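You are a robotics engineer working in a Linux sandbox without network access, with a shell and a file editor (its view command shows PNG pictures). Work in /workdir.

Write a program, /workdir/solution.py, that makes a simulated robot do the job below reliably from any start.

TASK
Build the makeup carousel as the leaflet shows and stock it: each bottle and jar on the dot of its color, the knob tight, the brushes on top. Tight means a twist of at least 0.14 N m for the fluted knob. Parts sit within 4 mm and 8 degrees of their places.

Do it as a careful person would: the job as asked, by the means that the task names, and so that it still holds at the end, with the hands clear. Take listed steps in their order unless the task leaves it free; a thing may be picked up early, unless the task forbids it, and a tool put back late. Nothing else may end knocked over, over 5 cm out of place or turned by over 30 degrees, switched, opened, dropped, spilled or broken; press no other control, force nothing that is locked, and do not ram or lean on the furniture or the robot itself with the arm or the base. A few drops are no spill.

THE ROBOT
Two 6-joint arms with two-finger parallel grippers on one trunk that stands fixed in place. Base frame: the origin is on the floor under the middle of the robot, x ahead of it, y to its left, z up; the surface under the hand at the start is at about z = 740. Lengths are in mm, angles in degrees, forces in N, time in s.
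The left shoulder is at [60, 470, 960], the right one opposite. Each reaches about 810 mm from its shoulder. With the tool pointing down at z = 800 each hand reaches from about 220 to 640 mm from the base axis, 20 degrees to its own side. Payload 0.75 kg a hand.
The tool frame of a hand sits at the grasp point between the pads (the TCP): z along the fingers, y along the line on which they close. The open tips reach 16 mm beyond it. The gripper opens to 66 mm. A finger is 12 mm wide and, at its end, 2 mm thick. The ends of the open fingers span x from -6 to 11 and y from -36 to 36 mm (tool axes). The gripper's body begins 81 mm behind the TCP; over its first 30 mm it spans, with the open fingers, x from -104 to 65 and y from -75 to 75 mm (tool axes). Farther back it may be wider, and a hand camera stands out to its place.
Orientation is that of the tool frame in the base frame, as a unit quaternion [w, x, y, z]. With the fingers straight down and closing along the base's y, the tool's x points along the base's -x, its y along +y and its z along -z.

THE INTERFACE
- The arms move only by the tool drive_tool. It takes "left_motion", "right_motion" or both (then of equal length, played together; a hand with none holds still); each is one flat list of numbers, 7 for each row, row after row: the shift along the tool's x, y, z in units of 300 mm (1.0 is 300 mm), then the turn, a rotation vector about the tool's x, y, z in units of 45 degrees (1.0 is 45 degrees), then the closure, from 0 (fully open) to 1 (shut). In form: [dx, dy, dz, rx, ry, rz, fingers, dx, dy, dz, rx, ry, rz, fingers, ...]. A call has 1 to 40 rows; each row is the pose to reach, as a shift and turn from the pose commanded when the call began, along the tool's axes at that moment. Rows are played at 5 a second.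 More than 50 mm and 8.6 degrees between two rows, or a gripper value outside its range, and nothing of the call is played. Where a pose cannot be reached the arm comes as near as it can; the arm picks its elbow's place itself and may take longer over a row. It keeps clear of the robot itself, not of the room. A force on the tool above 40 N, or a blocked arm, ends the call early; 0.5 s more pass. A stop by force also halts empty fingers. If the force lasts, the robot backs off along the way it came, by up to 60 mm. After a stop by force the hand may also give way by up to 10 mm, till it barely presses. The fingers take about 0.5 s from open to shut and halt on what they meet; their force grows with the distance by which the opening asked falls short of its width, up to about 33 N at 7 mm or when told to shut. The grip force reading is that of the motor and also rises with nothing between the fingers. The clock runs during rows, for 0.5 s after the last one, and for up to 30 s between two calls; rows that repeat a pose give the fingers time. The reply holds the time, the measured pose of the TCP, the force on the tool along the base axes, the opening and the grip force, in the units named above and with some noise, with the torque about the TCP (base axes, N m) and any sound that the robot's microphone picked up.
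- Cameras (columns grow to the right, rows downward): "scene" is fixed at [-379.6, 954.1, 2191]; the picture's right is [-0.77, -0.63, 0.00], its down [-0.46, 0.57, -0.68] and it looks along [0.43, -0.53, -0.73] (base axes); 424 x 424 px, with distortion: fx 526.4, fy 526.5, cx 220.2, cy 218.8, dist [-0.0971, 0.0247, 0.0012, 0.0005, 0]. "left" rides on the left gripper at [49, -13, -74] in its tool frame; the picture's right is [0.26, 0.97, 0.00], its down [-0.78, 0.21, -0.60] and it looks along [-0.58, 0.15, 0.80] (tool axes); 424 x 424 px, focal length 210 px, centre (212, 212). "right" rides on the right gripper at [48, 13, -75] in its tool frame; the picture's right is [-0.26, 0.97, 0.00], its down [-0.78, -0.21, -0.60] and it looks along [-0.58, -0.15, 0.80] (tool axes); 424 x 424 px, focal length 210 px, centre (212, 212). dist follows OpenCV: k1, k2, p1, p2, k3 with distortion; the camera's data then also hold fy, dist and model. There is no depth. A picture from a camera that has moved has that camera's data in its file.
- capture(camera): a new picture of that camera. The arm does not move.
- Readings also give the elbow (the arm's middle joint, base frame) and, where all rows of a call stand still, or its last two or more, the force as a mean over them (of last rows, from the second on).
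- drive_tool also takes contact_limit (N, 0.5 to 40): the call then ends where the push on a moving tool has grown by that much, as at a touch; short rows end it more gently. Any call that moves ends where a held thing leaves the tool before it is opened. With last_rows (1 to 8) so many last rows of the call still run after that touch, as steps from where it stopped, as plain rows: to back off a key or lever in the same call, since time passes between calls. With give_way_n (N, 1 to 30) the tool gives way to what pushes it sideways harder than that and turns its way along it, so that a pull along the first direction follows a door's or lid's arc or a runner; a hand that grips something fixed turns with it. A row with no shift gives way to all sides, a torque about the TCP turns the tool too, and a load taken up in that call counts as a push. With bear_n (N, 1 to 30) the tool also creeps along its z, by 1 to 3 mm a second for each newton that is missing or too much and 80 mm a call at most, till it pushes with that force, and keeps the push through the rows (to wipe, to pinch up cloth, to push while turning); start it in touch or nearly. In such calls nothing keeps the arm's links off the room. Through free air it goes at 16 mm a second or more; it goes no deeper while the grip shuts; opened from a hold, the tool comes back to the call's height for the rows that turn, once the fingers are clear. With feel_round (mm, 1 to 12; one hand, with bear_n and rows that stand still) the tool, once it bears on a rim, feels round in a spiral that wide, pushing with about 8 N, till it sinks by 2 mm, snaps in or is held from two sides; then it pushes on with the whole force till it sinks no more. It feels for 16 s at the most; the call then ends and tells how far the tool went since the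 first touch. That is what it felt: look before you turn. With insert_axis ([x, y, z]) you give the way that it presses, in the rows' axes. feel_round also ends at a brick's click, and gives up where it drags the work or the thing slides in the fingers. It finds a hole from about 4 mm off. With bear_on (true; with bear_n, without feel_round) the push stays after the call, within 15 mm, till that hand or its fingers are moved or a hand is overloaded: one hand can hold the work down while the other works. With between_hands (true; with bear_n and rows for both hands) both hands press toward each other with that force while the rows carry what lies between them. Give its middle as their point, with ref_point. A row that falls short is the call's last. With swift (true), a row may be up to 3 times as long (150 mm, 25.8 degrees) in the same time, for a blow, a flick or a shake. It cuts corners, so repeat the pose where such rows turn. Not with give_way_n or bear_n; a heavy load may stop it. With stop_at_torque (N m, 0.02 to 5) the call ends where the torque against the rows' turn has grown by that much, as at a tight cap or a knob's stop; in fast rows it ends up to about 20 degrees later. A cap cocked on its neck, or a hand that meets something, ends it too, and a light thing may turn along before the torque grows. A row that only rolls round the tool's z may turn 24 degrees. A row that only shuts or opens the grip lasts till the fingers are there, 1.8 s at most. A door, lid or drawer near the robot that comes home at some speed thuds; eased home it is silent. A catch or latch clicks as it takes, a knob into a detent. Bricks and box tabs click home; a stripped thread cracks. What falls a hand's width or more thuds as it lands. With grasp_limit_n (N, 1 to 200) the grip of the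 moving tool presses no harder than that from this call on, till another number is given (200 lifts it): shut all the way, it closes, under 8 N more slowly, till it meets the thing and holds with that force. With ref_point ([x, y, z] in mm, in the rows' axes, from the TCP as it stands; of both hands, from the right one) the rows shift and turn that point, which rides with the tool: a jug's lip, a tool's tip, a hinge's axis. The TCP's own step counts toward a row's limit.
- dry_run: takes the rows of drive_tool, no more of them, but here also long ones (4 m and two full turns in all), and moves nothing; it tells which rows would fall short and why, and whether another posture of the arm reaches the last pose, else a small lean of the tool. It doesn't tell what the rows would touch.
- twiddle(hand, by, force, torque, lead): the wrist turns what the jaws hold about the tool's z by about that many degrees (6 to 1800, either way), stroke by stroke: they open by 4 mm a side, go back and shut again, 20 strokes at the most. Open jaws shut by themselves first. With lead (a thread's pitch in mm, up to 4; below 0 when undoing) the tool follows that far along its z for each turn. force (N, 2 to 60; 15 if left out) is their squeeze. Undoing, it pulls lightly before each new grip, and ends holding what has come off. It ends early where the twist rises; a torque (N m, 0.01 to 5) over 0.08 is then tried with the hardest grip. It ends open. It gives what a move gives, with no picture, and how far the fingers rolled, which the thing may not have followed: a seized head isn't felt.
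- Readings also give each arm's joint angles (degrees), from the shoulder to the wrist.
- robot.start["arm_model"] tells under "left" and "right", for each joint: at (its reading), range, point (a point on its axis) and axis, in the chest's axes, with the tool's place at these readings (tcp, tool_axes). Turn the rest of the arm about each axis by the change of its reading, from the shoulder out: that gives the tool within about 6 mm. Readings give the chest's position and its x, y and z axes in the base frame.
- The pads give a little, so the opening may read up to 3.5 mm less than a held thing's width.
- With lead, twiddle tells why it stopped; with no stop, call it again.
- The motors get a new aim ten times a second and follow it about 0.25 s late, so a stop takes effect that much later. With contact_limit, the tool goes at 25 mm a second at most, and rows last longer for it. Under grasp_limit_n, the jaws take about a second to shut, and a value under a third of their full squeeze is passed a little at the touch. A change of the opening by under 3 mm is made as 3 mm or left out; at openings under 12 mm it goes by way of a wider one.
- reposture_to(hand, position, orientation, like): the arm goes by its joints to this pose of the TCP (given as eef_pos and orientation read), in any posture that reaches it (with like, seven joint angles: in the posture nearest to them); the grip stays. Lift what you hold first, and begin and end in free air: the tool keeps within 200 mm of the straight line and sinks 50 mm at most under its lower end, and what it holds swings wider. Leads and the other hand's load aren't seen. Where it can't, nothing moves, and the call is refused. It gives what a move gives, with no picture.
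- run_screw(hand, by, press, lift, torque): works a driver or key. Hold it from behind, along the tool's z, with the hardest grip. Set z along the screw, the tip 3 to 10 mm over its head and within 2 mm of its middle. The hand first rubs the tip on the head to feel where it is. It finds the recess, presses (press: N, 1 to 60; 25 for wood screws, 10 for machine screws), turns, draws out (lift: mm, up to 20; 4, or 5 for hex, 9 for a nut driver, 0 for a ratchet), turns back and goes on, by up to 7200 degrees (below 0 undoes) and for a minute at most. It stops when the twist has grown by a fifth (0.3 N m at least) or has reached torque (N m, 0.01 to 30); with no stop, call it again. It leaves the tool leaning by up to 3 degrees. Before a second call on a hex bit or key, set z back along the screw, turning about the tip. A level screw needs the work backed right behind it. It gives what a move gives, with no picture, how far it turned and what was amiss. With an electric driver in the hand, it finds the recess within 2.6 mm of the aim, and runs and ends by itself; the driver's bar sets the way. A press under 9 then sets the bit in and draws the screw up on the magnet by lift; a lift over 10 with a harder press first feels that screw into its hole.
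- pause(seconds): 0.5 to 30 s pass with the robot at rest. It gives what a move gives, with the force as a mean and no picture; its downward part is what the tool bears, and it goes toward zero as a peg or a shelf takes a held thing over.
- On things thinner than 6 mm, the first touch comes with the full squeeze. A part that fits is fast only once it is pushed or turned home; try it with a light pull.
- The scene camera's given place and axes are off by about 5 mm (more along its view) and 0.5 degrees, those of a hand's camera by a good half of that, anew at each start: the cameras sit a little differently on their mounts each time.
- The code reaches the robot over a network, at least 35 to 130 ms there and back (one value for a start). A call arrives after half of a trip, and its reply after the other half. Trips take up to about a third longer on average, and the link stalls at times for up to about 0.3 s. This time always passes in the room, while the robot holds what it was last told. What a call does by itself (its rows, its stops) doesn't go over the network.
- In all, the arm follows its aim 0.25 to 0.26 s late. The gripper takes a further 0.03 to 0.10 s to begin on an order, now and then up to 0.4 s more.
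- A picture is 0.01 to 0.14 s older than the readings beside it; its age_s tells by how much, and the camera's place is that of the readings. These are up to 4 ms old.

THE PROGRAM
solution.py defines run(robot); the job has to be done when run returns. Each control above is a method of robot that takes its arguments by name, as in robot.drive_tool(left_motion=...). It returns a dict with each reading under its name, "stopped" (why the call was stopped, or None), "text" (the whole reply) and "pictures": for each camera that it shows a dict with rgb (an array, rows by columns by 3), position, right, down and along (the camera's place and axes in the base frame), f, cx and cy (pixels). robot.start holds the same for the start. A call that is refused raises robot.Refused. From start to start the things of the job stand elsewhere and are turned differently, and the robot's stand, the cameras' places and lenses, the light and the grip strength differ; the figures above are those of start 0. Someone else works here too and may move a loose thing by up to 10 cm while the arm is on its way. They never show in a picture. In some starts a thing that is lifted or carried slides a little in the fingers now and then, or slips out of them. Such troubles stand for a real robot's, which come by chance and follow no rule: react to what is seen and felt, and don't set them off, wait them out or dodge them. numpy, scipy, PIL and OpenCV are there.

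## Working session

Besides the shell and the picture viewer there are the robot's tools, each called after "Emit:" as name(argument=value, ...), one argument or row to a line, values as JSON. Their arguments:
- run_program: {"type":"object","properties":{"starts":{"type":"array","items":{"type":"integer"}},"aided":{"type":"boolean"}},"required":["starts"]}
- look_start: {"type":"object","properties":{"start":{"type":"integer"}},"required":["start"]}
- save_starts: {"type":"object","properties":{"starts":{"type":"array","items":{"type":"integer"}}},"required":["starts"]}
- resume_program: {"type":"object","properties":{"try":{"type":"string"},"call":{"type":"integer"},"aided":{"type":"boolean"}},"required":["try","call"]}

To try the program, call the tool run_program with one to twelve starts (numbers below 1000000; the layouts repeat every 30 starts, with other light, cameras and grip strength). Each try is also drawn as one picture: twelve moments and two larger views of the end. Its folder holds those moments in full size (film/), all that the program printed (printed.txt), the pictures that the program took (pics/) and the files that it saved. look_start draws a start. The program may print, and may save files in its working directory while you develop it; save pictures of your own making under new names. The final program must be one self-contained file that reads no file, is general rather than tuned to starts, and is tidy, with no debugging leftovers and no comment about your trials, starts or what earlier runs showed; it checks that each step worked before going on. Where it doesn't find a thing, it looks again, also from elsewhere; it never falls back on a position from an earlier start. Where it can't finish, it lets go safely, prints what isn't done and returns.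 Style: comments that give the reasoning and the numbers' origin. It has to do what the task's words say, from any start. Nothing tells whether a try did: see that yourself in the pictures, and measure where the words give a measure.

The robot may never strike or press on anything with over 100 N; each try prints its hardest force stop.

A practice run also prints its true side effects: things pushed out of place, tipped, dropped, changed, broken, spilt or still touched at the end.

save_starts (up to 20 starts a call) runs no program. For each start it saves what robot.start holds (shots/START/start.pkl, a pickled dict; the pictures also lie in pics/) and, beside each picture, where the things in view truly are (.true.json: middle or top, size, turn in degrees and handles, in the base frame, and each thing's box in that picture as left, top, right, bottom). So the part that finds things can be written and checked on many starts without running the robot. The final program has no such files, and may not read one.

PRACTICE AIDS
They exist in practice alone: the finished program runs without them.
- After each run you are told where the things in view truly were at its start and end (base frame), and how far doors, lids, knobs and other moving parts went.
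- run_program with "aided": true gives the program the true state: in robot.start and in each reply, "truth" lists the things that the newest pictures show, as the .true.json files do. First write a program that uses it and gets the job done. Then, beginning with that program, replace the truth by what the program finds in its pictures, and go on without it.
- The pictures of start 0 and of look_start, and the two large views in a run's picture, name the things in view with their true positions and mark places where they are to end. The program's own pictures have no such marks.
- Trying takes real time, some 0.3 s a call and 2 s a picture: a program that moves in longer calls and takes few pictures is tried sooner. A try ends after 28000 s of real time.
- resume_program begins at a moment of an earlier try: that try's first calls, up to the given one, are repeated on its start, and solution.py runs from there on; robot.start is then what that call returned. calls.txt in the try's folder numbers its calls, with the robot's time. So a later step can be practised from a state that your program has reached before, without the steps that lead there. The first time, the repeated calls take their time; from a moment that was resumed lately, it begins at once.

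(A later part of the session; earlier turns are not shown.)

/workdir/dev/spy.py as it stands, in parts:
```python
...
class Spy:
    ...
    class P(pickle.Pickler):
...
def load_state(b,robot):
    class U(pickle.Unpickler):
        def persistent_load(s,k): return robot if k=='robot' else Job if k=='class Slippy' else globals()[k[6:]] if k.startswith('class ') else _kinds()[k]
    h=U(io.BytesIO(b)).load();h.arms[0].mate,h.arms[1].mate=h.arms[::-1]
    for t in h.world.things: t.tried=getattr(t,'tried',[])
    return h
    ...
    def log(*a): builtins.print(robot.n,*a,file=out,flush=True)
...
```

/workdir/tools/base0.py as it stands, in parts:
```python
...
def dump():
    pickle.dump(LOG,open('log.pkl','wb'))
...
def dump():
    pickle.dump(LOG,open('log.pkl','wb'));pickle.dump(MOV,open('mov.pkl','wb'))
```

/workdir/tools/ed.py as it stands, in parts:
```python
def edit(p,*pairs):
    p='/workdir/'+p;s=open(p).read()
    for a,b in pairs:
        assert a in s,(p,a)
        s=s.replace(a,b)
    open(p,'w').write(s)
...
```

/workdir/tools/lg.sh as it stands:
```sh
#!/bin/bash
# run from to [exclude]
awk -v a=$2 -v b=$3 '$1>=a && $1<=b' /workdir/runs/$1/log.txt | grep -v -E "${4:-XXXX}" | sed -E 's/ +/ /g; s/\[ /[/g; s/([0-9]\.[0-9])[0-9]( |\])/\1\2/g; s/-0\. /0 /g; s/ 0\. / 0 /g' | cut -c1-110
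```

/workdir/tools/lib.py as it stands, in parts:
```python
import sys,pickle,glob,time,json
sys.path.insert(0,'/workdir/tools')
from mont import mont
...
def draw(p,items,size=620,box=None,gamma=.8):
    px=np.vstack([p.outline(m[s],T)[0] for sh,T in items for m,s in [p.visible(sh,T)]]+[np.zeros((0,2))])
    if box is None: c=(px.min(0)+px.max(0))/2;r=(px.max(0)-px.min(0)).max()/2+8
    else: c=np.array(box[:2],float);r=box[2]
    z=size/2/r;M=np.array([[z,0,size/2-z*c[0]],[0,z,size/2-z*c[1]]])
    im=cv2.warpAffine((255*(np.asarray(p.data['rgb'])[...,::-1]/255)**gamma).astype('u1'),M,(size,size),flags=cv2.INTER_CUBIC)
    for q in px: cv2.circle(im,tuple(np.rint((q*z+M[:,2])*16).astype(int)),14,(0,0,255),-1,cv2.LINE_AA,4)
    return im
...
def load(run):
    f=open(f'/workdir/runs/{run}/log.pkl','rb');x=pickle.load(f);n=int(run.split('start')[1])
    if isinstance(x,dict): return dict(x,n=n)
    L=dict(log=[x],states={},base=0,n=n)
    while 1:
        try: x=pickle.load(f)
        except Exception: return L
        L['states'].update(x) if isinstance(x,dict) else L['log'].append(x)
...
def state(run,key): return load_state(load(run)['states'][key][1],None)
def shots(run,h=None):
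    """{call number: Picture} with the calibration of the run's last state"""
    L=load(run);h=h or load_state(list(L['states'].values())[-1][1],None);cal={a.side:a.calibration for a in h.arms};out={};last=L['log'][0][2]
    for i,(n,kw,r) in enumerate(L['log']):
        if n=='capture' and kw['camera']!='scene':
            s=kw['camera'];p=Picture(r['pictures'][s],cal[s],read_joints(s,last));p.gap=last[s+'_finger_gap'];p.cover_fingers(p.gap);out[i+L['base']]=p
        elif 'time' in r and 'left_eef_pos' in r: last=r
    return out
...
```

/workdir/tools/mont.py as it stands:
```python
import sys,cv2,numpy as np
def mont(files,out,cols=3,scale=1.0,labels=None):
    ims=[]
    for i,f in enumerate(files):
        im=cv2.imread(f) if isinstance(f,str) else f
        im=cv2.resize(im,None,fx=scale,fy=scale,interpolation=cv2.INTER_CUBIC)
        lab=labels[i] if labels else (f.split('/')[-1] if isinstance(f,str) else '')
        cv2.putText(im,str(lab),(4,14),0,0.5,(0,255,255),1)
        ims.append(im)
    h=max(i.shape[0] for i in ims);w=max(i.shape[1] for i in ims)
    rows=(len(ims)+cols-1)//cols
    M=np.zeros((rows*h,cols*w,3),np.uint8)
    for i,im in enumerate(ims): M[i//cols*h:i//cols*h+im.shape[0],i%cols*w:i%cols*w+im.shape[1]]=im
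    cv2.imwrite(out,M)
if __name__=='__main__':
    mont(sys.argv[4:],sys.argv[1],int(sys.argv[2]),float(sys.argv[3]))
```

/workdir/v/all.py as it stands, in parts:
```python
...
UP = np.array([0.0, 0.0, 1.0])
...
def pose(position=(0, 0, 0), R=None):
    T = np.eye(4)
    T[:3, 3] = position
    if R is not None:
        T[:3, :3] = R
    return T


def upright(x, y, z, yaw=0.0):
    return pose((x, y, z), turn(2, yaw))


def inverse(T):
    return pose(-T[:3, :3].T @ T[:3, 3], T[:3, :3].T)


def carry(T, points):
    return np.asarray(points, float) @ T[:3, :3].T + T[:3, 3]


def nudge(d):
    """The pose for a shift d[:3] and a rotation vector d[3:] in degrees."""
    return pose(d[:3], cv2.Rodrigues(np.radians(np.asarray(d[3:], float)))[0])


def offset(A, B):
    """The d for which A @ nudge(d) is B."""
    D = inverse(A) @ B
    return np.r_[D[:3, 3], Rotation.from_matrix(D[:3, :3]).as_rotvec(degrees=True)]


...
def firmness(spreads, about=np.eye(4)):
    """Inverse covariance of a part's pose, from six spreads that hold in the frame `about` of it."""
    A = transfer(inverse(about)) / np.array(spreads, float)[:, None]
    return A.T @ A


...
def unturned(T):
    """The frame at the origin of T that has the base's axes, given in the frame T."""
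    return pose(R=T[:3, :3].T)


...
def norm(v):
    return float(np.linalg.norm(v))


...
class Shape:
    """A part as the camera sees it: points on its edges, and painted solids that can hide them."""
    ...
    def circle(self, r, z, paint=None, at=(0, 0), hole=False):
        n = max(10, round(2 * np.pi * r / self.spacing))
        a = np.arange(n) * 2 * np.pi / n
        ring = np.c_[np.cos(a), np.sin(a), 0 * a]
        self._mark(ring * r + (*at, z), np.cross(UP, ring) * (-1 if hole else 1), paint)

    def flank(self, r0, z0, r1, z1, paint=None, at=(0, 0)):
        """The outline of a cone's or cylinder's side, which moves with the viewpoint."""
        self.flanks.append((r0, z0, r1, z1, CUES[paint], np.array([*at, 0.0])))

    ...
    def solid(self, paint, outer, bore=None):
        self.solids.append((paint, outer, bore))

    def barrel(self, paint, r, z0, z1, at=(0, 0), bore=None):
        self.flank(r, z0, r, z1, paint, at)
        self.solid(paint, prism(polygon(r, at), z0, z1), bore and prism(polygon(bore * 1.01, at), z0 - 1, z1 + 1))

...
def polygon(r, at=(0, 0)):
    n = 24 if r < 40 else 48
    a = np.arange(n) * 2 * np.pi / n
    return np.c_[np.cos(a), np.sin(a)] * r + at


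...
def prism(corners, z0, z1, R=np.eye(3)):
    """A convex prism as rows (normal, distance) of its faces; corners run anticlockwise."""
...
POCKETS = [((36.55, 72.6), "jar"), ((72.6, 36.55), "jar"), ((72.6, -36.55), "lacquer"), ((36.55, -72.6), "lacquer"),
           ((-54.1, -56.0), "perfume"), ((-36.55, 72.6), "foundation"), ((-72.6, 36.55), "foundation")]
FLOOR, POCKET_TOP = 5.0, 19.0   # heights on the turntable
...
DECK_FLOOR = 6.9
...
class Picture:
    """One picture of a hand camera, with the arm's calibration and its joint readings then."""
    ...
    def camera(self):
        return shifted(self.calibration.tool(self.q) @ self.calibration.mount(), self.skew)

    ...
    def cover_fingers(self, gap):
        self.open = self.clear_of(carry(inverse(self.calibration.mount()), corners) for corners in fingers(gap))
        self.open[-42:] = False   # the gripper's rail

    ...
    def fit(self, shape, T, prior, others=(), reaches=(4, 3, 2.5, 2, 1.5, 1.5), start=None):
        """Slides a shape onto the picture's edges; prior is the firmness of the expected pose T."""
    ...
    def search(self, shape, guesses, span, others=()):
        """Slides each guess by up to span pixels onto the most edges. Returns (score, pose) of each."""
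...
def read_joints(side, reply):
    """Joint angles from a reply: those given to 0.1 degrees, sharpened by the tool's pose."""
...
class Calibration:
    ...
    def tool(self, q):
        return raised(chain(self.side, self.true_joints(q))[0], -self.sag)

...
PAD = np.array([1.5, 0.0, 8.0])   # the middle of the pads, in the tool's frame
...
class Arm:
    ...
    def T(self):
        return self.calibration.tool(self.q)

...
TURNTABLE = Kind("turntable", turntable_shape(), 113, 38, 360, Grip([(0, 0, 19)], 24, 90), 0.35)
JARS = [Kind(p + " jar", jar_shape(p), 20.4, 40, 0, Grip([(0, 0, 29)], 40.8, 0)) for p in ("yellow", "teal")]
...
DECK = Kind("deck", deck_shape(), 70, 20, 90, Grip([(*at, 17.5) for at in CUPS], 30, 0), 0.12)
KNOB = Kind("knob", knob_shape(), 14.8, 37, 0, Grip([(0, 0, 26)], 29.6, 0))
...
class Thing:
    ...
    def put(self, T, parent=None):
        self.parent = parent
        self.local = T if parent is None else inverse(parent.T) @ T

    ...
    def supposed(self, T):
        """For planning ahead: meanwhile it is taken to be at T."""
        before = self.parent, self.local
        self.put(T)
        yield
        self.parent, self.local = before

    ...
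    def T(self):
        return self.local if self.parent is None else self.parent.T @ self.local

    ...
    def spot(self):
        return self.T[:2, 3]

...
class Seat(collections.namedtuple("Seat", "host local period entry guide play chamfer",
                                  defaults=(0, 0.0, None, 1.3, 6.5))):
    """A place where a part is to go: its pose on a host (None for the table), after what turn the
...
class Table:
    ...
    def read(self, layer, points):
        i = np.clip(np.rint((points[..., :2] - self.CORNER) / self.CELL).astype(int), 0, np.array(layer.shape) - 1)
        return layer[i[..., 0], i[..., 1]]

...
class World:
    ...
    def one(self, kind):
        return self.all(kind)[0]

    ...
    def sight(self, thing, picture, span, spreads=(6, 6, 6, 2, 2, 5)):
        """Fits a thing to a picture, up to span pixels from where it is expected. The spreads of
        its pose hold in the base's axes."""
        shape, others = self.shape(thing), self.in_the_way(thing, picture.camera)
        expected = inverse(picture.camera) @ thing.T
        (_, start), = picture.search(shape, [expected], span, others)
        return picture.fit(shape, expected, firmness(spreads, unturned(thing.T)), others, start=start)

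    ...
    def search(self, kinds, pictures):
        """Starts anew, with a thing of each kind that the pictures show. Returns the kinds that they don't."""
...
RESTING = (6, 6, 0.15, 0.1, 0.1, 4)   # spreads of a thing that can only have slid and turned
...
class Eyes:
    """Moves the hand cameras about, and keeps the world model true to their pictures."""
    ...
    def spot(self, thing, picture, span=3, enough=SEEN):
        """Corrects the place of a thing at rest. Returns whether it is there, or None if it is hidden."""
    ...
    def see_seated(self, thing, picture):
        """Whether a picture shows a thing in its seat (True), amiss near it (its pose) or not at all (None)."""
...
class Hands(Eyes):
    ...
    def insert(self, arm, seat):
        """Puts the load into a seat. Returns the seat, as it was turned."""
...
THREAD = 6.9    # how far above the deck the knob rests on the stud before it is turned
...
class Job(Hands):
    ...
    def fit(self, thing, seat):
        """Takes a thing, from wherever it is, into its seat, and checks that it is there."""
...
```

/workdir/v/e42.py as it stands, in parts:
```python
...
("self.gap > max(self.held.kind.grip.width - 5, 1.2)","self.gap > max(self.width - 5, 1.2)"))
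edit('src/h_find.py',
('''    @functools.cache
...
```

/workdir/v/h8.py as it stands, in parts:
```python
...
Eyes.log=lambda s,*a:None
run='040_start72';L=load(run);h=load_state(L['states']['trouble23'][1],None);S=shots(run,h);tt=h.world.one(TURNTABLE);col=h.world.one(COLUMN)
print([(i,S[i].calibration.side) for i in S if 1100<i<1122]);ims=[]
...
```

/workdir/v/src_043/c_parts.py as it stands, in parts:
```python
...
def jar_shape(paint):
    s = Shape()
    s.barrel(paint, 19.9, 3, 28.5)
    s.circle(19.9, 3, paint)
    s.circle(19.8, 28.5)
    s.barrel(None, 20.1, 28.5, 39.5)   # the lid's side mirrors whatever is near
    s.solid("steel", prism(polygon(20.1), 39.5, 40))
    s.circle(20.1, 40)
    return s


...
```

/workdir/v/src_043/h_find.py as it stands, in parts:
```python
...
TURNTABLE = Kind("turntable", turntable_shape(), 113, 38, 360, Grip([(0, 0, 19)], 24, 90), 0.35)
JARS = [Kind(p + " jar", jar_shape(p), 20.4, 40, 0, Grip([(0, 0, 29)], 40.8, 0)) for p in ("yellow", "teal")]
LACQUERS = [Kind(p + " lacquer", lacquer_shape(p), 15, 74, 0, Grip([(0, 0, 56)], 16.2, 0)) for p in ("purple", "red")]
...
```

View /workdir/v/a.png

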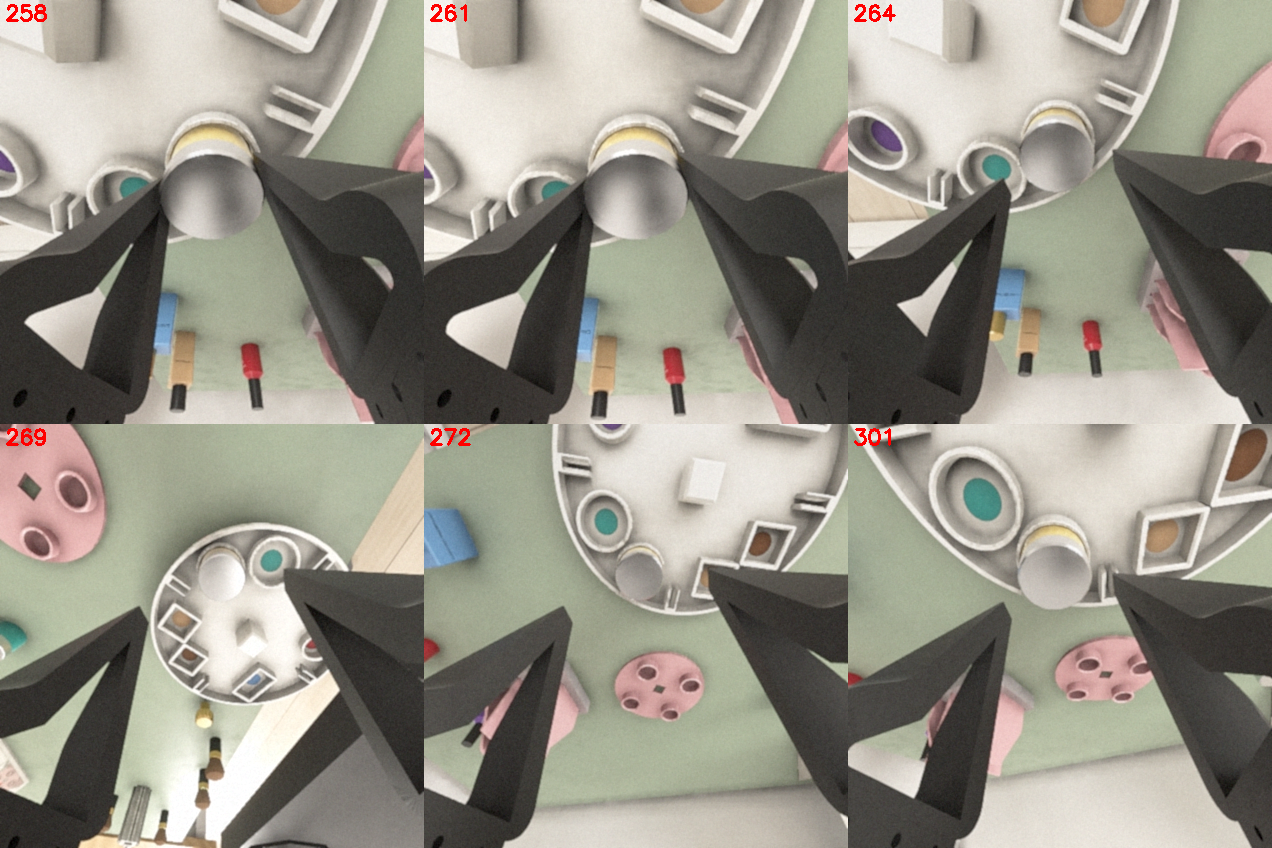

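```bash
cd /workdir; cat > v/g1.py <<'E'
import sys;sys.path.insert(0,'/workdir/tools')
from lib import *
run='043_start104';h=state(run,'trouble2');P=shots(run,h);w=h.world
Eyes.log=lambda s,*a:print(*a)
jar=w.one(JARS[0]);tt=w.one(TURNTABLE);ims=[];ims2=[]
amiss=jar.T
for c in (264,269,272,274):
    jar.put(tt.T@upright(*POCKETS[1][0],FLOOR),tt)
    if norm(jar.spot-amiss[:2,3])>15: jar.put(tt.T@upright(*POCKETS[0][0],FLOOR),tt)
    p=P[c];h.spot(tt,p)
    f=w.sight(jar,p,2,(0.7,0.7,4,0.7,0.7,2));print(c,offset(jar.T,p.camera@f.T),f.match,f.visible)
    ims.append(draw(p,[(jar.kind.shape,f.T)],380));ims2.append(draw(p,[(jar.kind.shape,inverse(p.camera)@amiss)],380))
cv2.imwrite('v/a.png',np.vstack([np.hstack(ims),np.hstack(ims2)]))
E
python3 v/g1.py; for r in runs/039_* runs/043_*; do grep -B0 -E "after|MARK (yellow|teal) jar" $r/log.txt | grep -B1 "MARK" | grep after | sed -E 's/.*\] //' | tr '\n' ';'; done
```

```text
spot turntable [ 0.51  0.03  0.14 -0.03] 0.86 0.33
264 [-0.25 -0.78  1.42  0.39 -0.4   0.03] 0.6776859504132231 0.521551724137931
spot turntable [-0.97 -0.24  0.1   0.08] 0.87 0.69
269 [-0.29 -0.44  0.53 -0.13  0.31 -0.  ] 0.6453900709219859 0.6077586206896551
spot turntable [ 0.46  0.4   0.09 -0.05] 0.85 0.48
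272 [ 0.58  0.52  1.97 -0.03  0.2   0.17] 0.5570469798657718 0.6422413793103449
spot turntable [-0.   -0.19  0.    0.  ] 0.9 0.61
274 [ 0.16  0.3  -1.11  0.16 -0.55  0.  ] 0.6564885496183206 0.5646551724137931
0.86 0.56;0.83 0.57;0.92 0.55;0.81 0.58;0.69 0.52;0.75 0.55;0.91 0.55;0.83 0.55;0.89 0.56;0.88 0.56;0.82 0.56;0.77 0.56;0.84 0.57;0.93 0.55;0.7 0.55;0.98 0.54;0.88 0.56;0.84 0.53;0.91 0.56;0.84 0.56;0.92 0.55;0.9 0.54;0.85 0.53;0.74 0.56;0.91 0.56;0.86 0.54;0.73 0.53;0.91 0.53;0.79 0.51;0.83 0.54;0.89 0.56;0.77 0.54;0.91 0.55;0.81 0.53;0.7 0.51;0.71 0.56;0.89 0.55;0.87 0.56;0.86 0.54;0.86 0.54;
```

View /workdir/v/a.png

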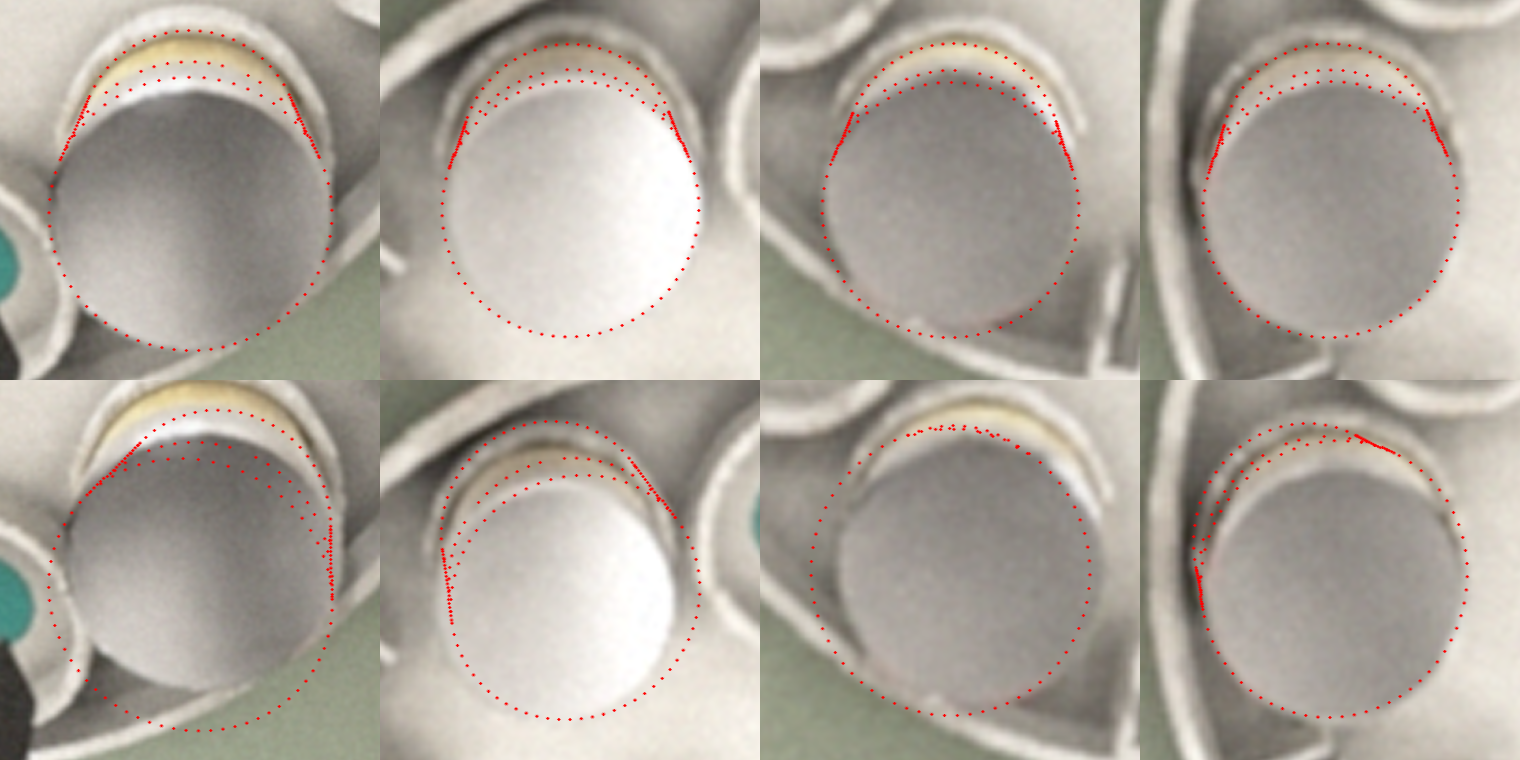

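```bash
cd /workdir; grep -A1 -H "does not sit right" runs/0[2-4]*/log.txt | grep -v "^--" | sed -E 's#runs/##; s#/log.txt##' | cut -c1-120 | head -70
```

```text
040_start64:779 SAY Try 7 with the knob: the knob does not sit right.
040_start64-780 MARK trouble7 1959 99 249
043_start104:274 SAY Try 1 with the yellow jar: the yellow jar does not sit right.
043_start104-275 MARK trouble2 545 63 248
```

```bash
cd /workdir; ls runs | tr '\n' ' ' | cut -c1-2500; echo; tools/lg.sh 040_start64 745 790 | head -40; grep -h "cannot be made out" runs/0*/log.txt | wc -l;  grep -H "cannot be made out" runs/0*/log.txt | head
```

```text
002_start1 004_start0 005_start16 006_start16 007_start16 008_start16 008_start18 009_start16 009_start5 010_start0 010_start1 010_start17 010_start2 010_start3 010_start8 011_start13 011_start14 011_start20 011_start21 011_start22 011_start29 011_start3 011_start4 012_start7 013_start7 014_start7 015_start7 016_start7 017_start7 018_start7 019_start7 020_start7 021_start7 022_start7 023_start3 023_start7 024_start7 025_start3 026_start3 027_start5 028_start0 028_start1 028_start2 029_start10 029_start11 029_start12 029_start13 029_start14 029_start15 029_start16 029_start17 029_start4 029_start6 029_start8 029_start9 030_start18 030_start19 030_start20 030_start21 030_start22 030_start23 030_start24 030_start25 030_start26 030_start27 030_start28 030_start29 031_start0 031_start1 031_start10 031_start11 031_start12 031_start2 031_start24 031_start26 031_start4 031_start6 031_start8 031_start9 032_start1 032_start12 032_start2 032_start24 032_start4 032_start6 033_start1 033_start12 033_start15 033_start24 033_start34 033_start9 034_start15 034_start17 034_start20 034_start22 034_start27 034_start3 034_start34 034_start9 035_start13 035_start14 035_start16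 035_start18 035_start19 035_start21 035_start23 035_start25 035_start5 035_start7 036_start25 037_start0 037_start12 037_start21 037_start28 037_start3 037_start8 038_start33 038_start55 039_start60 039_start62 039_start66 039_start68 039_start70 039_start71 039_start80 039_start82 039_start86 039_start87 040_start61 040_start64 040_start69 040_start72 040_start75 040_start77 040_start84 040_start88 040_start89 040_start98 041_start61 041_start64 041_start69 041_start72 041_start75 041_start77 041_start84 041_start88 041_start89 041_start98 042_start31 042_start36 042_start38 042_start43 042_start46 042_start49 042_start50 042_start52 042_start57 042_start58 043_start100 043_start101 043_start102 043_start103 043_start104 043_start105 043_start106 043_start107 043_start108 043_start109 

745 spot knob [2.7 0.5 0 0 ] 0.6 0.5
745 plan knob right 0.0 0
748 spot knob [6.3 2.3 0 0.6] 0.7 0.44
750 spot knob [-2.0 1.9 0 0.2] 0.7 0.44
755 grip 29.4 [-1.3 0.1 -1.4 -0.3 -0.1 0 ]
759 held right [-0.1 0.4 -0.0 -0.1 1.7 0.1] 0.6 0.38
759 slid? [-2.9 0.0 16.2 0 -25.0 0.0] 0.8 0.28
759 spot deck [1.5 1.6 0.4 -0.2 ] 0.9 0.54
761 held right [0.0 -0.2 -0.0 0.0 0.1 -0.0] 0.7 0.26
761 spot deck [-0.1 0.2 0.3 0.0] 0.8 0.47
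765 held right [-0.1 -0.0 -0.0 0.0 0.0 0.0] 0.6 0.26
765 slid? [0.2 0.0 -2.5 0 2.5 0.1] 0.8 0.26
765 rocked [0.0 -0.0 0.7 -0.5 0.2 -0.1] 0.8 0.44
765 lie [-3.1 -0.1 1.6 -0.4 2.5 -0.0] 0.6 [-0.2, 1.9, 2.8]
766 lowered -2 [0.5 -1.9 -1.1 -0.3 0.1 -0.0] [-4.0, -9.5, -0.5]
768 held right [0.0 0.0 0 -0.0 0.0 -0.0] 0.8 0.26
768 rocked [-0.1 0.1 0.6 -0.4 0.2 -0.0] 0.8 0.45
768 lie [0.3 -1.8 -1.9 -0.6 -0.2 0.0] 0.5 [0.4, 0.8, 0.5]
771 spot deck [1.2 1.0 0.3 0.2] 0.9 0.54
771 after [-0.1 1.0 1.4 25.6 29.3 0.9] 0.7 0.65
774 spot deck [-0.6 -0.5 0.2 -0.2] 0.9 0.79
774 after [-0.6 -0.5 -2.1 11.6 19.6 -0.3] 0.7 0.68
777 spot deck [0.0 1.3 0.3 0.1] 0.8 0.78
777 after [0.4 1.3 -0.7 16.9 29.1 1.6] 0.8 0.5
779 spot deck [-0.4 -0.5 0.3 -0.0] 0.9 0.78
779 after [1.6 2.4 -3.5 29.9 28.9 -0.2] 0.7 0.67
779 SAY Try 7 with the knob: the knob does not sit right.
780 MARK trouble7 1959 99 249
780 SAY Giving up: the knob would not go into its place.
782 SAY Not done: the brush is not in its place; the brush is not in its place; the brush is not in its place;
2
runs/033_start12/log.txt:726 SAY The divider was put in its place, but cannot be made out there.
runs/034_start17/log.txt:996 SAY The brush was put in its place, but cannot be made out there.
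```

```bash
cd /workdir; cat > v/g2.py <<'E'
import sys;sys.path.insert(0,'/workdir/tools')
from lib import *
Eyes.log=lambda s,*a:None
def match(w,thing,T,pictures):
    with thing.supposed(T):
        fits=[w.sight(thing,p,2,(1,1,1,1,1,2)) for p in pictures]
    return np.average([f.match for f in fits],weights=[f.visible+1e-3 for f in fits])
def test(h,thing,seat,pics):
    thing.seat=seat;thing.put(seat.T,seat.host);v=[h.see_seated(thing,p) for p in pics]
    am=[x for x in v if x is not None and x is not True]
    print([x is True for x in v],np.round([match(h.world,thing,T,pics) for T in [thing.T,*am]],2))
run='043_start104';h=state(run,'trouble2');P=shots(run,h);w=h.world
jar=w.one(JARS[0]);tt=w.one(TURNTABLE)
i=min((0,1),key=lambda i:norm((tt.T@upright(*POCKETS[i][0],FLOOR))[:2,3]-jar.spot))
pics=[P[c] for c in (264,269,272,274)];L=upright(*POCKETS[i][0],FLOOR)
test(h,jar,Seat(tt,L,0,14,tt),pics)
for d in [(0,0,-8,0,0,0),(0,0,-7,12,0,0),(0,0,-7,0,12,0),(3,0,-7,0,-12,0),(0,3,-7,-12,0,0),(0,0,-13,0,0,0),(5,0,-13,0,0,0),(0,0,-4,0,9,0)]:
    print(d,end=' ');test(h,jar,Seat(tt,L@inverse(nudge(-np.array(d,float))),0,14,tt),pics)
run='040_start64';h=state(run,'trouble7');P=shots(run,h);w=h.world
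k=w.one(KNOB);d=w.one(DECK)
test(h,k,Seat(d,upright(0,0,DECK_FLOOR+THREAD),0,7.2,d),[P[c] for c in (771,774,777,779)])
E
python3 v/g2.py
```

```text
[False, False, False, False] [0.65 0.64 0.59 0.62 0.69]
(0, 0, -8, 0, 0, 0) [False, False, False, False] [0.59 0.65 0.67 0.58 0.7 ]
(0, 0, -7, 12, 0, 0) [False, False, False, False] [0.46 0.65 0.65 0.7  0.67]
(0, 0, -7, 0, 12, 0) [False, False, False, False] [0.49 0.63 0.56 0.64 0.68]
(3, 0, -7, 0, -12, 0) [False, False, False, False] [0.57 0.65 0.68 0.63 0.71]
(0, 3, -7, -12, 0, 0) [False, False, False, False] [0.45 0.65 0.64 0.64 0.71]
(0, 0, -13, 0, 0, 0) [True, False, False, False] [0.61 0.68 0.61 0.67]
(5, 0, -13, 0, 0, 0) [False, False, False, True] [0.6  0.7  0.66 0.7 ]
(0, 0, -4, 0, 9, 0) [False, False, False, False] [0.58 0.59 0.57 0.62 0.64]
[False, True, False, False] [0.64 0.64 0.68 0.7 ]
```

```bash
cd /workdir; cat > v/g3.py <<'E'
import sys;sys.path.insert(0,'/workdir/tools')
from lib import *
import os
cases=[]
for run in sorted(os.path.basename(r) for r in glob.glob('runs/039_*')+glob.glob('runs/043_*')):
    L=load(run);caps=[i for i,(n,kw,r) in enumerate(L['log']) if n=='capture' and kw['camera']!='scene']
    for j,k in enumerate(JARS):
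        n,b=L['states'][k.name+'1'];h=load_state(b,None);jar=h.world.one(k);cal={a.side:a.calibration for a in h.arms}
        cs=[max(c for c in caps if c<=n)]
        if run=='043_start104' and j==0: cs+=[]
        for c in cs:
            s=L['log'][c][1]['camera'];last=[r for _,_,r in L['log'][:c] if 'left_eef_pos' in r][-1]
            p=Picture(L['log'][c][2]['pictures'][s],cal[s],read_joints(s,last));p.cover_fingers(last[s+'_finger_gap'])
            back=inverse(p.camera)
            cases.append((run,j,p.data,p.open,back@jar.T,back@h.world.one(TURNTABLE).T,jar.T))
    del L
pickle.dump(cases,open('v/jars.pkl','wb'));print(len(cases))
E
python3 v/g3.py; cat > v/g4.py <<'E'
import sys;sys.path.insert(0,'/workdir/tools')
from lib import *
cases=pickle.load(open('v/jars.pkl','rb'))
def shape(paint,r,z,rt,lidz=28.5,rb=19.9):
    s=Shape();s.barrel(paint,rb,3,lidz);s.circle(rb,3,paint);s.circle(19.8,lidz)
    s.barrel(None,r,lidz,z)
    if rt<r: s.flank(r,z,rt,40)
    s.solid('steel',prism(polygon(rt),z,40));s.circle(rt,40);return s
def ev(mk,show=False):
    out=[];ims=[]
    S=[mk(p) for p in ('yellow','teal')]
    for run,j,d,op,T,TT,W in cases:
        p=Picture(d,None,None);p.open=op;o=[(TURNTABLE.shape,TT)]
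        (_,st),=p.search(S[j],[T],2,o);f=p.fit(S[j],T,firmness((.7,.7,4,.7,.7,2),unturned(W)),o,start=st)
        out.append((f.match,offset(T,f.T)[2]))
        if show and len(ims)<12: ims.append(draw(p,[(S[j],f.T)],380))
    out=np.array(out)
    if show: cv2.imwrite('v/a.png',np.vstack([np.hstack(ims[i:i+4]) for i in (0,4,8)]))
    return out[:,0].mean().round(3),np.sort(out[:,0])[:4].round(2),out[:,1].mean().round(2),out[:,1].std().round(2)
print('now',ev(jar_shape,True))
for r,z,rt in itertools.product((20.1,20.4),(38.5,39.2),(18.5,19,19.5)): print(r,z,rt,ev(lambda p:shape(p,r,z,rt)))
E
python3 v/g4.py
```

```text
40
now (np.float64(0.839), array([0.69, 0.7 , 0.7 , 0.71]), np.float64(0.8), np.float64(1.15))
20.1 38.5 18.5 (np.float64(0.837), array([0.61, 0.67, 0.69, 0.7 ]), np.float64(3.61), np.float64(0.9))
20.1 38.5 19 (np.float64(0.85), array([0.71, 0.74, 0.75, 0.76]), np.float64(2.66), np.float64(0.71))
20.1 38.5 19.5 (np.float64(0.826), array([0.64, 0.68, 0.7 , 0.73]), np.float64(1.58), np.float64(0.88))
20.1 39.2 18.5 (np.float64(0.779), array([0.62, 0.63, 0.66, 0.67]), np.float64(2.78), np.float64(0.99))
20.1 39.2 19 (np.float64(0.844), array([0.7 , 0.71, 0.71, 0.74]), np.float64(2.29), np.float64(0.66))
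20.1 39.2 19.5 (np.float64(0.831), array([0.66, 0.71, 0.71, 0.73]), np.float64(1.41), np.float64(0.92))
20.4 38.5 18.5 (np.float64(0.793), array([0.59, 0.65, 0.66, 0.68]), np.float64(2.72), np.float64(0.75))
20.4 38.5 19 (np.float64(0.854), array([0.61, 0.68, 0.73, 0.76]), np.float64(1.97), np.float64(0.57))
20.4 38.5 19.5 (np.float64(0.863), array([0.73, 0.74, 0.77, 0.78]), np.float64(0.96), np.float64(0.76))
20.4 39.2 18.5 (np.float64(0.746), array([0.63, 0.65, 0.65, 0.69]), np.float64(1.61), np.float64(0.81))
20.4 39.2 19 (np.float64(0.826), array([0.62, 0.63, 0.67, 0.68]), np.float64(1.53), np.float64(0.54))
20.4 39.2 19.5 (np.float64(0.864), array([0.74, 0.76, 0.76, 0.77]), np.float64(0.66), np.float64(0.76))
```

View /workdir/v/a.png

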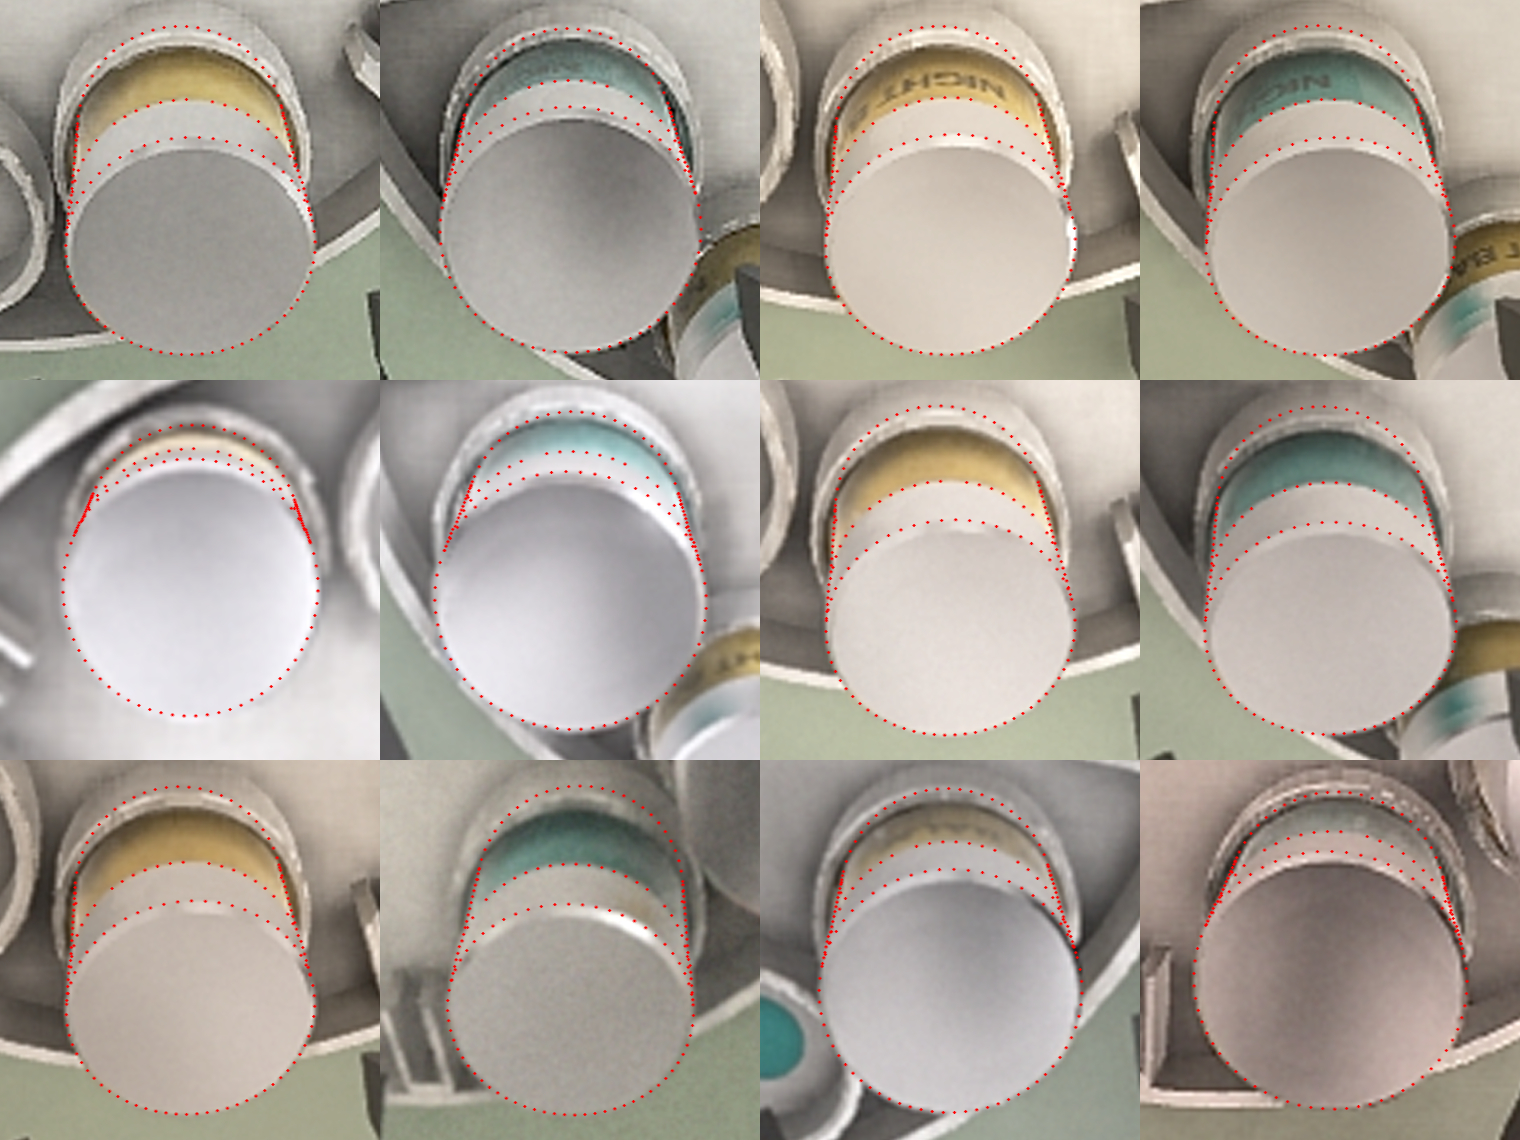

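```bash
cd /workdir; cat > v/g5.py <<'E'
import sys;sys.path.insert(0,'/workdir/tools')
from lib import *
import os,re
cases=[]
for run in sorted(os.path.basename(r) for r in glob.glob('runs/039_*')+glob.glob('runs/043_*')):
    L=load(run);h=load_state(L['states']['survey1'][1],None);hl=load_state(L['states']['teal jar1'][1],None);cal={a.side:a.calibration for a in hl.arms}
    lines=open(f'runs/{run}/log.txt').read().splitlines()
    def pic(c):
        s=L['log'][c][1]['camera'];last=[r for _,_,r in L['log'][:c] if 'left_eef_pos' in r][-1]
        p=Picture(L['log'][c][2]['pictures'][s],cal[s],read_joints(s,last));p.cover_fingers(last[s+'_finger_gap']);return p
    for j,k in enumerate(JARS):
        i=[i for i,l in enumerate(lines) if ' spot '+k.name in l][0];p=pic(int(lines[i].split()[0]));T=h.world.one(k).T
        cases.append(('table',j,p.data,p.open,inverse(p.camera)@T,T))
        i=[i for i,l in enumerate(lines) if ' plan '+k.name in l][0];i=[m for m in range(i,len(lines)) if ' held ' in lines[m]][0]
        p=pic(int(lines[i].split()[0]));T=pose(carry(p.calibration.tool(p.q),PAD)-UP*29)
        cases.append(('held',j,p.data,p.open,inverse(p.camera)@T,T))
    del L
pickle.dump(cases,open('v/jars2.pkl','wb'));print(len(cases))
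E
python3 v/g5.py; cat > v/g6.py <<'E'
import sys;sys.path.insert(0,'/workdir/tools')
from lib import *
cases=[('seat',j,d,op,T,W,[(TURNTABLE.shape,TT)]) for run,j,d,op,T,TT,W in pickle.load(open('v/jars.pkl','rb'))]+[(*c,[]) for c in pickle.load(open('v/jars2.pkl','rb'))]
pics=[]
for c in cases: p=Picture(c[2],None,None);p.open=c[3];p.slopes;pics.append(p)
def shape(paint,r,z,rt,lidz=28.5,rl=19.8,rb=19.9,top=40):
    s=Shape();s.barrel(paint,rb,3,lidz);s.circle(rb,3,paint);s.circle(rl,lidz)
    s.barrel(None,r,lidz,z)
    if rt<r: s.flank(r,z,rt,top)
    s.solid('steel',prism(polygon(rt),z,top));s.circle(rt,top);return s
def ev(mk):
    out=collections.defaultdict(list);S=[mk(p) for p in ('yellow','teal')]
    for (kind,j,d,op,T,W,o),p in zip(cases,pics):
        sp,span={'seat':((.7,.7,4,.7,.7,2),2),'table':(RESTING,5),'held':((1,1,1,1.5,1.5,1.5),3)}[kind]
        (_,st),=p.search(S[j],[T],span,o);f=p.fit(S[j],T,firmness(sp,unturned(W)),o,start=st)
        out[kind].append((f.match,offset(T,f.T)[2]))
    return ' | '.join('%s %.3f q10 %.2f dz %.1f'%(k,np.mean(v,0)[0],np.quantile(np.array(v)[:,0],.1),np.median(v,0)[1]) for k,v in out.items())
print('now',ev(jar_shape))
for a in [(20.4,39.2,19.5),(20.4,38.8,19.3),(20.4,38.8,19.3,28.5,20.4),(20.4,38.8,19.3,29,20.4),(20.4,38.8,19.3,28,20.4),(20.6,38.8,19.3,28.5,20.4),(20.6,38.8,19.5,28.5,20.4),(20.4,39.3,19.3,28.5,20.4,19.9,40.5),(20.4,39.3,19.3,29,20.4,19.9,40.5),(20.4,39.8,19.3,29,20.4,19.9,41),(20.4,38.8,19.3,29,20.4,20.2)]: print(a,ev(lambda p:shape(p,*a)))
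E
python3 v/g6.py
```

```text
80
now seat 0.839 q10 0.73 dz 0.9 | table 0.824 q10 0.71 dz 0.0 | held 0.957 q10 0.92 dz 0.6
(20.4, 39.2, 19.5) seat 0.864 q10 0.78 dz 0.7 | table 0.808 q10 0.71 dz 0.0 | held 0.960 q10 0.93 dz 1.0
(20.4, 38.8, 19.3) seat 0.861 q10 0.78 dz 1.3 | table 0.793 q10 0.66 dz 0.0 | held 0.959 q10 0.92 dz 1.2
(20.4, 38.8, 19.3, 28.5, 20.4) seat 0.868 q10 0.78 dz 1.4 | table 0.792 q10 0.67 dz 0.0 | held 0.965 q10 0.93 dz 1.3
(20.4, 38.8, 19.3, 29, 20.4) seat 0.867 q10 0.79 dz 1.5 | table 0.780 q10 0.68 dz 0.0 | held 0.963 q10 0.93 dz 1.2
(20.4, 38.8, 19.3, 28, 20.4) seat 0.865 q10 0.78 dz 1.3 | table 0.796 q10 0.71 dz 0.0 | held 0.960 q10 0.92 dz 1.2
(20.6, 38.8, 19.3, 28.5, 20.4) seat 0.868 q10 0.79 dz 1.1 | table 0.796 q10 0.68 dz 0.0 | held 0.965 q10 0.93 dz 1.2
(20.6, 38.8, 19.5, 28.5, 20.4) seat 0.875 q10 0.80 dz 0.8 | table 0.821 q10 0.75 dz 0.0 | held 0.967 q10 0.93 dz 1.0
(20.4, 39.3, 19.3, 28.5, 20.4, 19.9, 40.5) seat 0.864 q10 0.77 dz 0.8 | table 0.820 q10 0.76 dz 0.0 | held 0.966 q10 0.94 dz 0.6
(20.4, 39.3, 19.3, 29, 20.4, 19.9, 40.5) seat 0.869 q10 0.78 dz 0.9 | table 0.813 q10 0.74 dz 0.0 | held 0.969 q10 0.94 dz 0.6
(20.4, 39.8, 19.3, 29, 20.4, 19.9, 41) seat 0.868 q10 0.79 dz 0.3 | table 0.831 q10 0.76 dz 0.0 | held 0.972 q10 0.95 dz -0.0
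(20.4, 38.8, 19.3, 29, 20.4, 20.2) seat 0.853 q10 0.75 dz 1.3 | table 0.770 q10 0.65 dz 0.0 | held 0.953 q10 0.91 dz 1.0
```

```bash
cd /workdir; python3 - <<'E'
s=open('v/g6.py').read();i=s.index('for a in [(')
open('v/g7.py','w').write(s[:i]+"for a in [(20.5,39.4,19.5,28.8,20.4,19.9,40.5),(20.5,39.8,19.5,29,20.4,19.9,41),(20.5,39.5,19.5,29,20.5,19.9,40.7),(20.6,39.5,19.5,29,20.5,19.7,40.7),(20.4,39.7,19.5,29,20.4,19.7,40.7)]: print(a,ev(lambda p:shape(p,*a)))\n")
E
python3 v/g7.py
```

```text
now seat 0.839 q10 0.73 dz 0.9 | table 0.824 q10 0.71 dz 0.0 | held 0.957 q10 0.92 dz 0.6
(20.5, 39.4, 19.5, 28.8, 20.4, 19.9, 40.5) seat 0.875 q10 0.80 dz 0.4 | table 0.828 q10 0.76 dz 0.0 | held 0.969 q10 0.94 dz 0.5
(20.5, 39.8, 19.5, 29, 20.4, 19.9, 41) seat 0.877 q10 0.80 dz -0.1 | table 0.831 q10 0.76 dz 0.0 | held 0.971 q10 0.94 dz -0.1
(20.5, 39.5, 19.5, 29, 20.5, 19.9, 40.7) seat 0.875 q10 0.81 dz 0.1 | table 0.832 q10 0.78 dz 0.0 | held 0.972 q10 0.94 dz 0.2
(20.6, 39.5, 19.5, 29, 20.5, 19.7, 40.7) seat 0.873 q10 0.82 dz 0.1 | table 0.822 q10 0.75 dz 0.0 | held 0.975 q10 0.95 dz 0.4
(20.4, 39.7, 19.5, 29, 20.4, 19.7, 40.7) seat 0.880 q10 0.81 dz 0.4 | table 0.820 q10 0.76 dz 0.0 | held 0.974 q10 0.95 dz 0.4
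```

```bash
cd /workdir; python3 - <<'E'
import sys;sys.path.insert(0,'tools')
from ed import *
edit('src/c_parts.py',
("""    s.barrel(paint, 19.9, 3, 28.5)
    s.circle(19.9, 3, paint)
    s.circle(19.8, 28.5)
    s.barrel(None, 20.1, 28.5, 39.5)   # the lid's side mirrors whatever is near
    s.solid("steel", prism(polygon(20.1), 39.5, 40))
    s.circle(20.1, 40)
""","""    s.barrel(paint, 19.9, 3, 29)
    s.circle(19.9, 3, paint)
    s.circle(20.5, 29)
    s.barrel(None, 20.5, 29, 39.5)   # the lid's side mirrors whatever is near
    s.flank(20.5, 39.5, 19.5, 40.7)
    s.solid("steel", prism(polygon(19.5), 39.5, 40.7))
    s.circle(19.5, 40.7)
"""))
edit('src/h_find.py',("jar_shape(p), 20.4, 40, 0,","jar_shape(p), 20.5, 40.7, 0,"))
E
python3 v/g2.py | head -1
cat > v/g8.py <<'E'
import glob,re,collections,numpy as np
S=collections.defaultdict(list);H=collections.defaultdict(list);SP=collections.defaultdict(list);X=collections.Counter()
for f in glob.glob('/workdir/runs/039_*/log.txt')+glob.glob('/workdir/runs/04[3-9]_*/log.txt'):
    name=None;first=True
    for l in open(f):
        w=l.split()
        if len(w)<2: continue
        if w[1] in('plan','stow'): name=w[3] if w[3] not in('left','right') else w[2];first=True;fh=True
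        if w[1]=='after':
            if first: S[name].append(float(w[-2]))
            else: X[name]+=1
            first=False
        if w[1]=='held' and float(w[-1])>.08: H[name].append(float(w[-2]))
        if w[1]=='spot' and float(w[-1])>.08: SP[l.split('[')[0].split()[-1]].append(float(w[-2]))
for T,D in (('after',S),('held',H),('spot',SP)):
    print(T)
    for k,v in D.items(): print('  ',k,len(v),np.quantile(v,[0,.02,.1,.5]).round(2),X[k] if T=='after' else '')
E
python3 v/g8.py
```

```text
[True, True, False, True] [0.7]
after
   ring 20 [0.9  0.9  0.92 0.94] 0
   turntable 20 [0.93 0.93 0.94 0.95] 0
   jar 41 [0.7  0.71 0.77 0.86] 7
   lacquer 40 [0.83 0.84 0.86 0.92] 0
   perfume 20 [0.86 0.86 0.87 0.92] 0
   foundation 40 [0.73 0.75 0.81 0.86] 0
   column 20 [0.69 0.7  0.76 0.85] 0
   divider 80 [0.7  0.72 0.81 0.88] 0
   deck 19 [0.87 0.87 0.88 0.91] 0
   knob 19 [0.79 0.8  0.84 0.9 ] 0
   brush 76 [0.58 0.6  0.64 0.76] 127
held
   perfume 82 [0.74 0.78 0.86 0.92] 
   lacquer 134 [0.75 0.8  0.88 0.96] 
   ring 78 [0.47 0.75 0.91 0.96] 
   turntable 119 [0.72 0.77 0.83 0.89] 
   jar 155 [0.63 0.69 0.78 0.94] 
   foundation 191 [0.5  0.79 0.84 0.91] 
   column 84 [0.77 0.78 0.8  0.89] 
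   divider 518 [0.09 0.65 0.72 0.87] 
   deck 72 [0.65 0.67 0.83 0.9 ] 
   knob 74 [0.79 0.83 0.89 0.94] 
   brush 240 [0.64 0.68 0.75 0.88] 
spot
   perfume 55 [0.28 0.31 0.8  0.9 ] 
   lacquer 109 [0.45 0.66 0.87 0.94] 
   ring 78 [0.   0.07 0.85 0.92] 
   foot 144 [0.66 0.77 0.85 0.97] 
   turntable 954 [0.15 0.64 0.7  0.81] 
   jar 116 [0.   0.01 0.69 0.85] 
   foundation 106 [0.15 0.72 0.77 0.86] 
   column 53 [0.52 0.57 0.75 0.87] 
   rack 160 [0.64 0.74 0.84 0.93] 
   deck 348 [0.21 0.46 0.68 0.83] 
   knob 65 [0.62 0.77 0.85 0.94] 
   brush 160 [0.75 0.79 0.83 0.91] 
```

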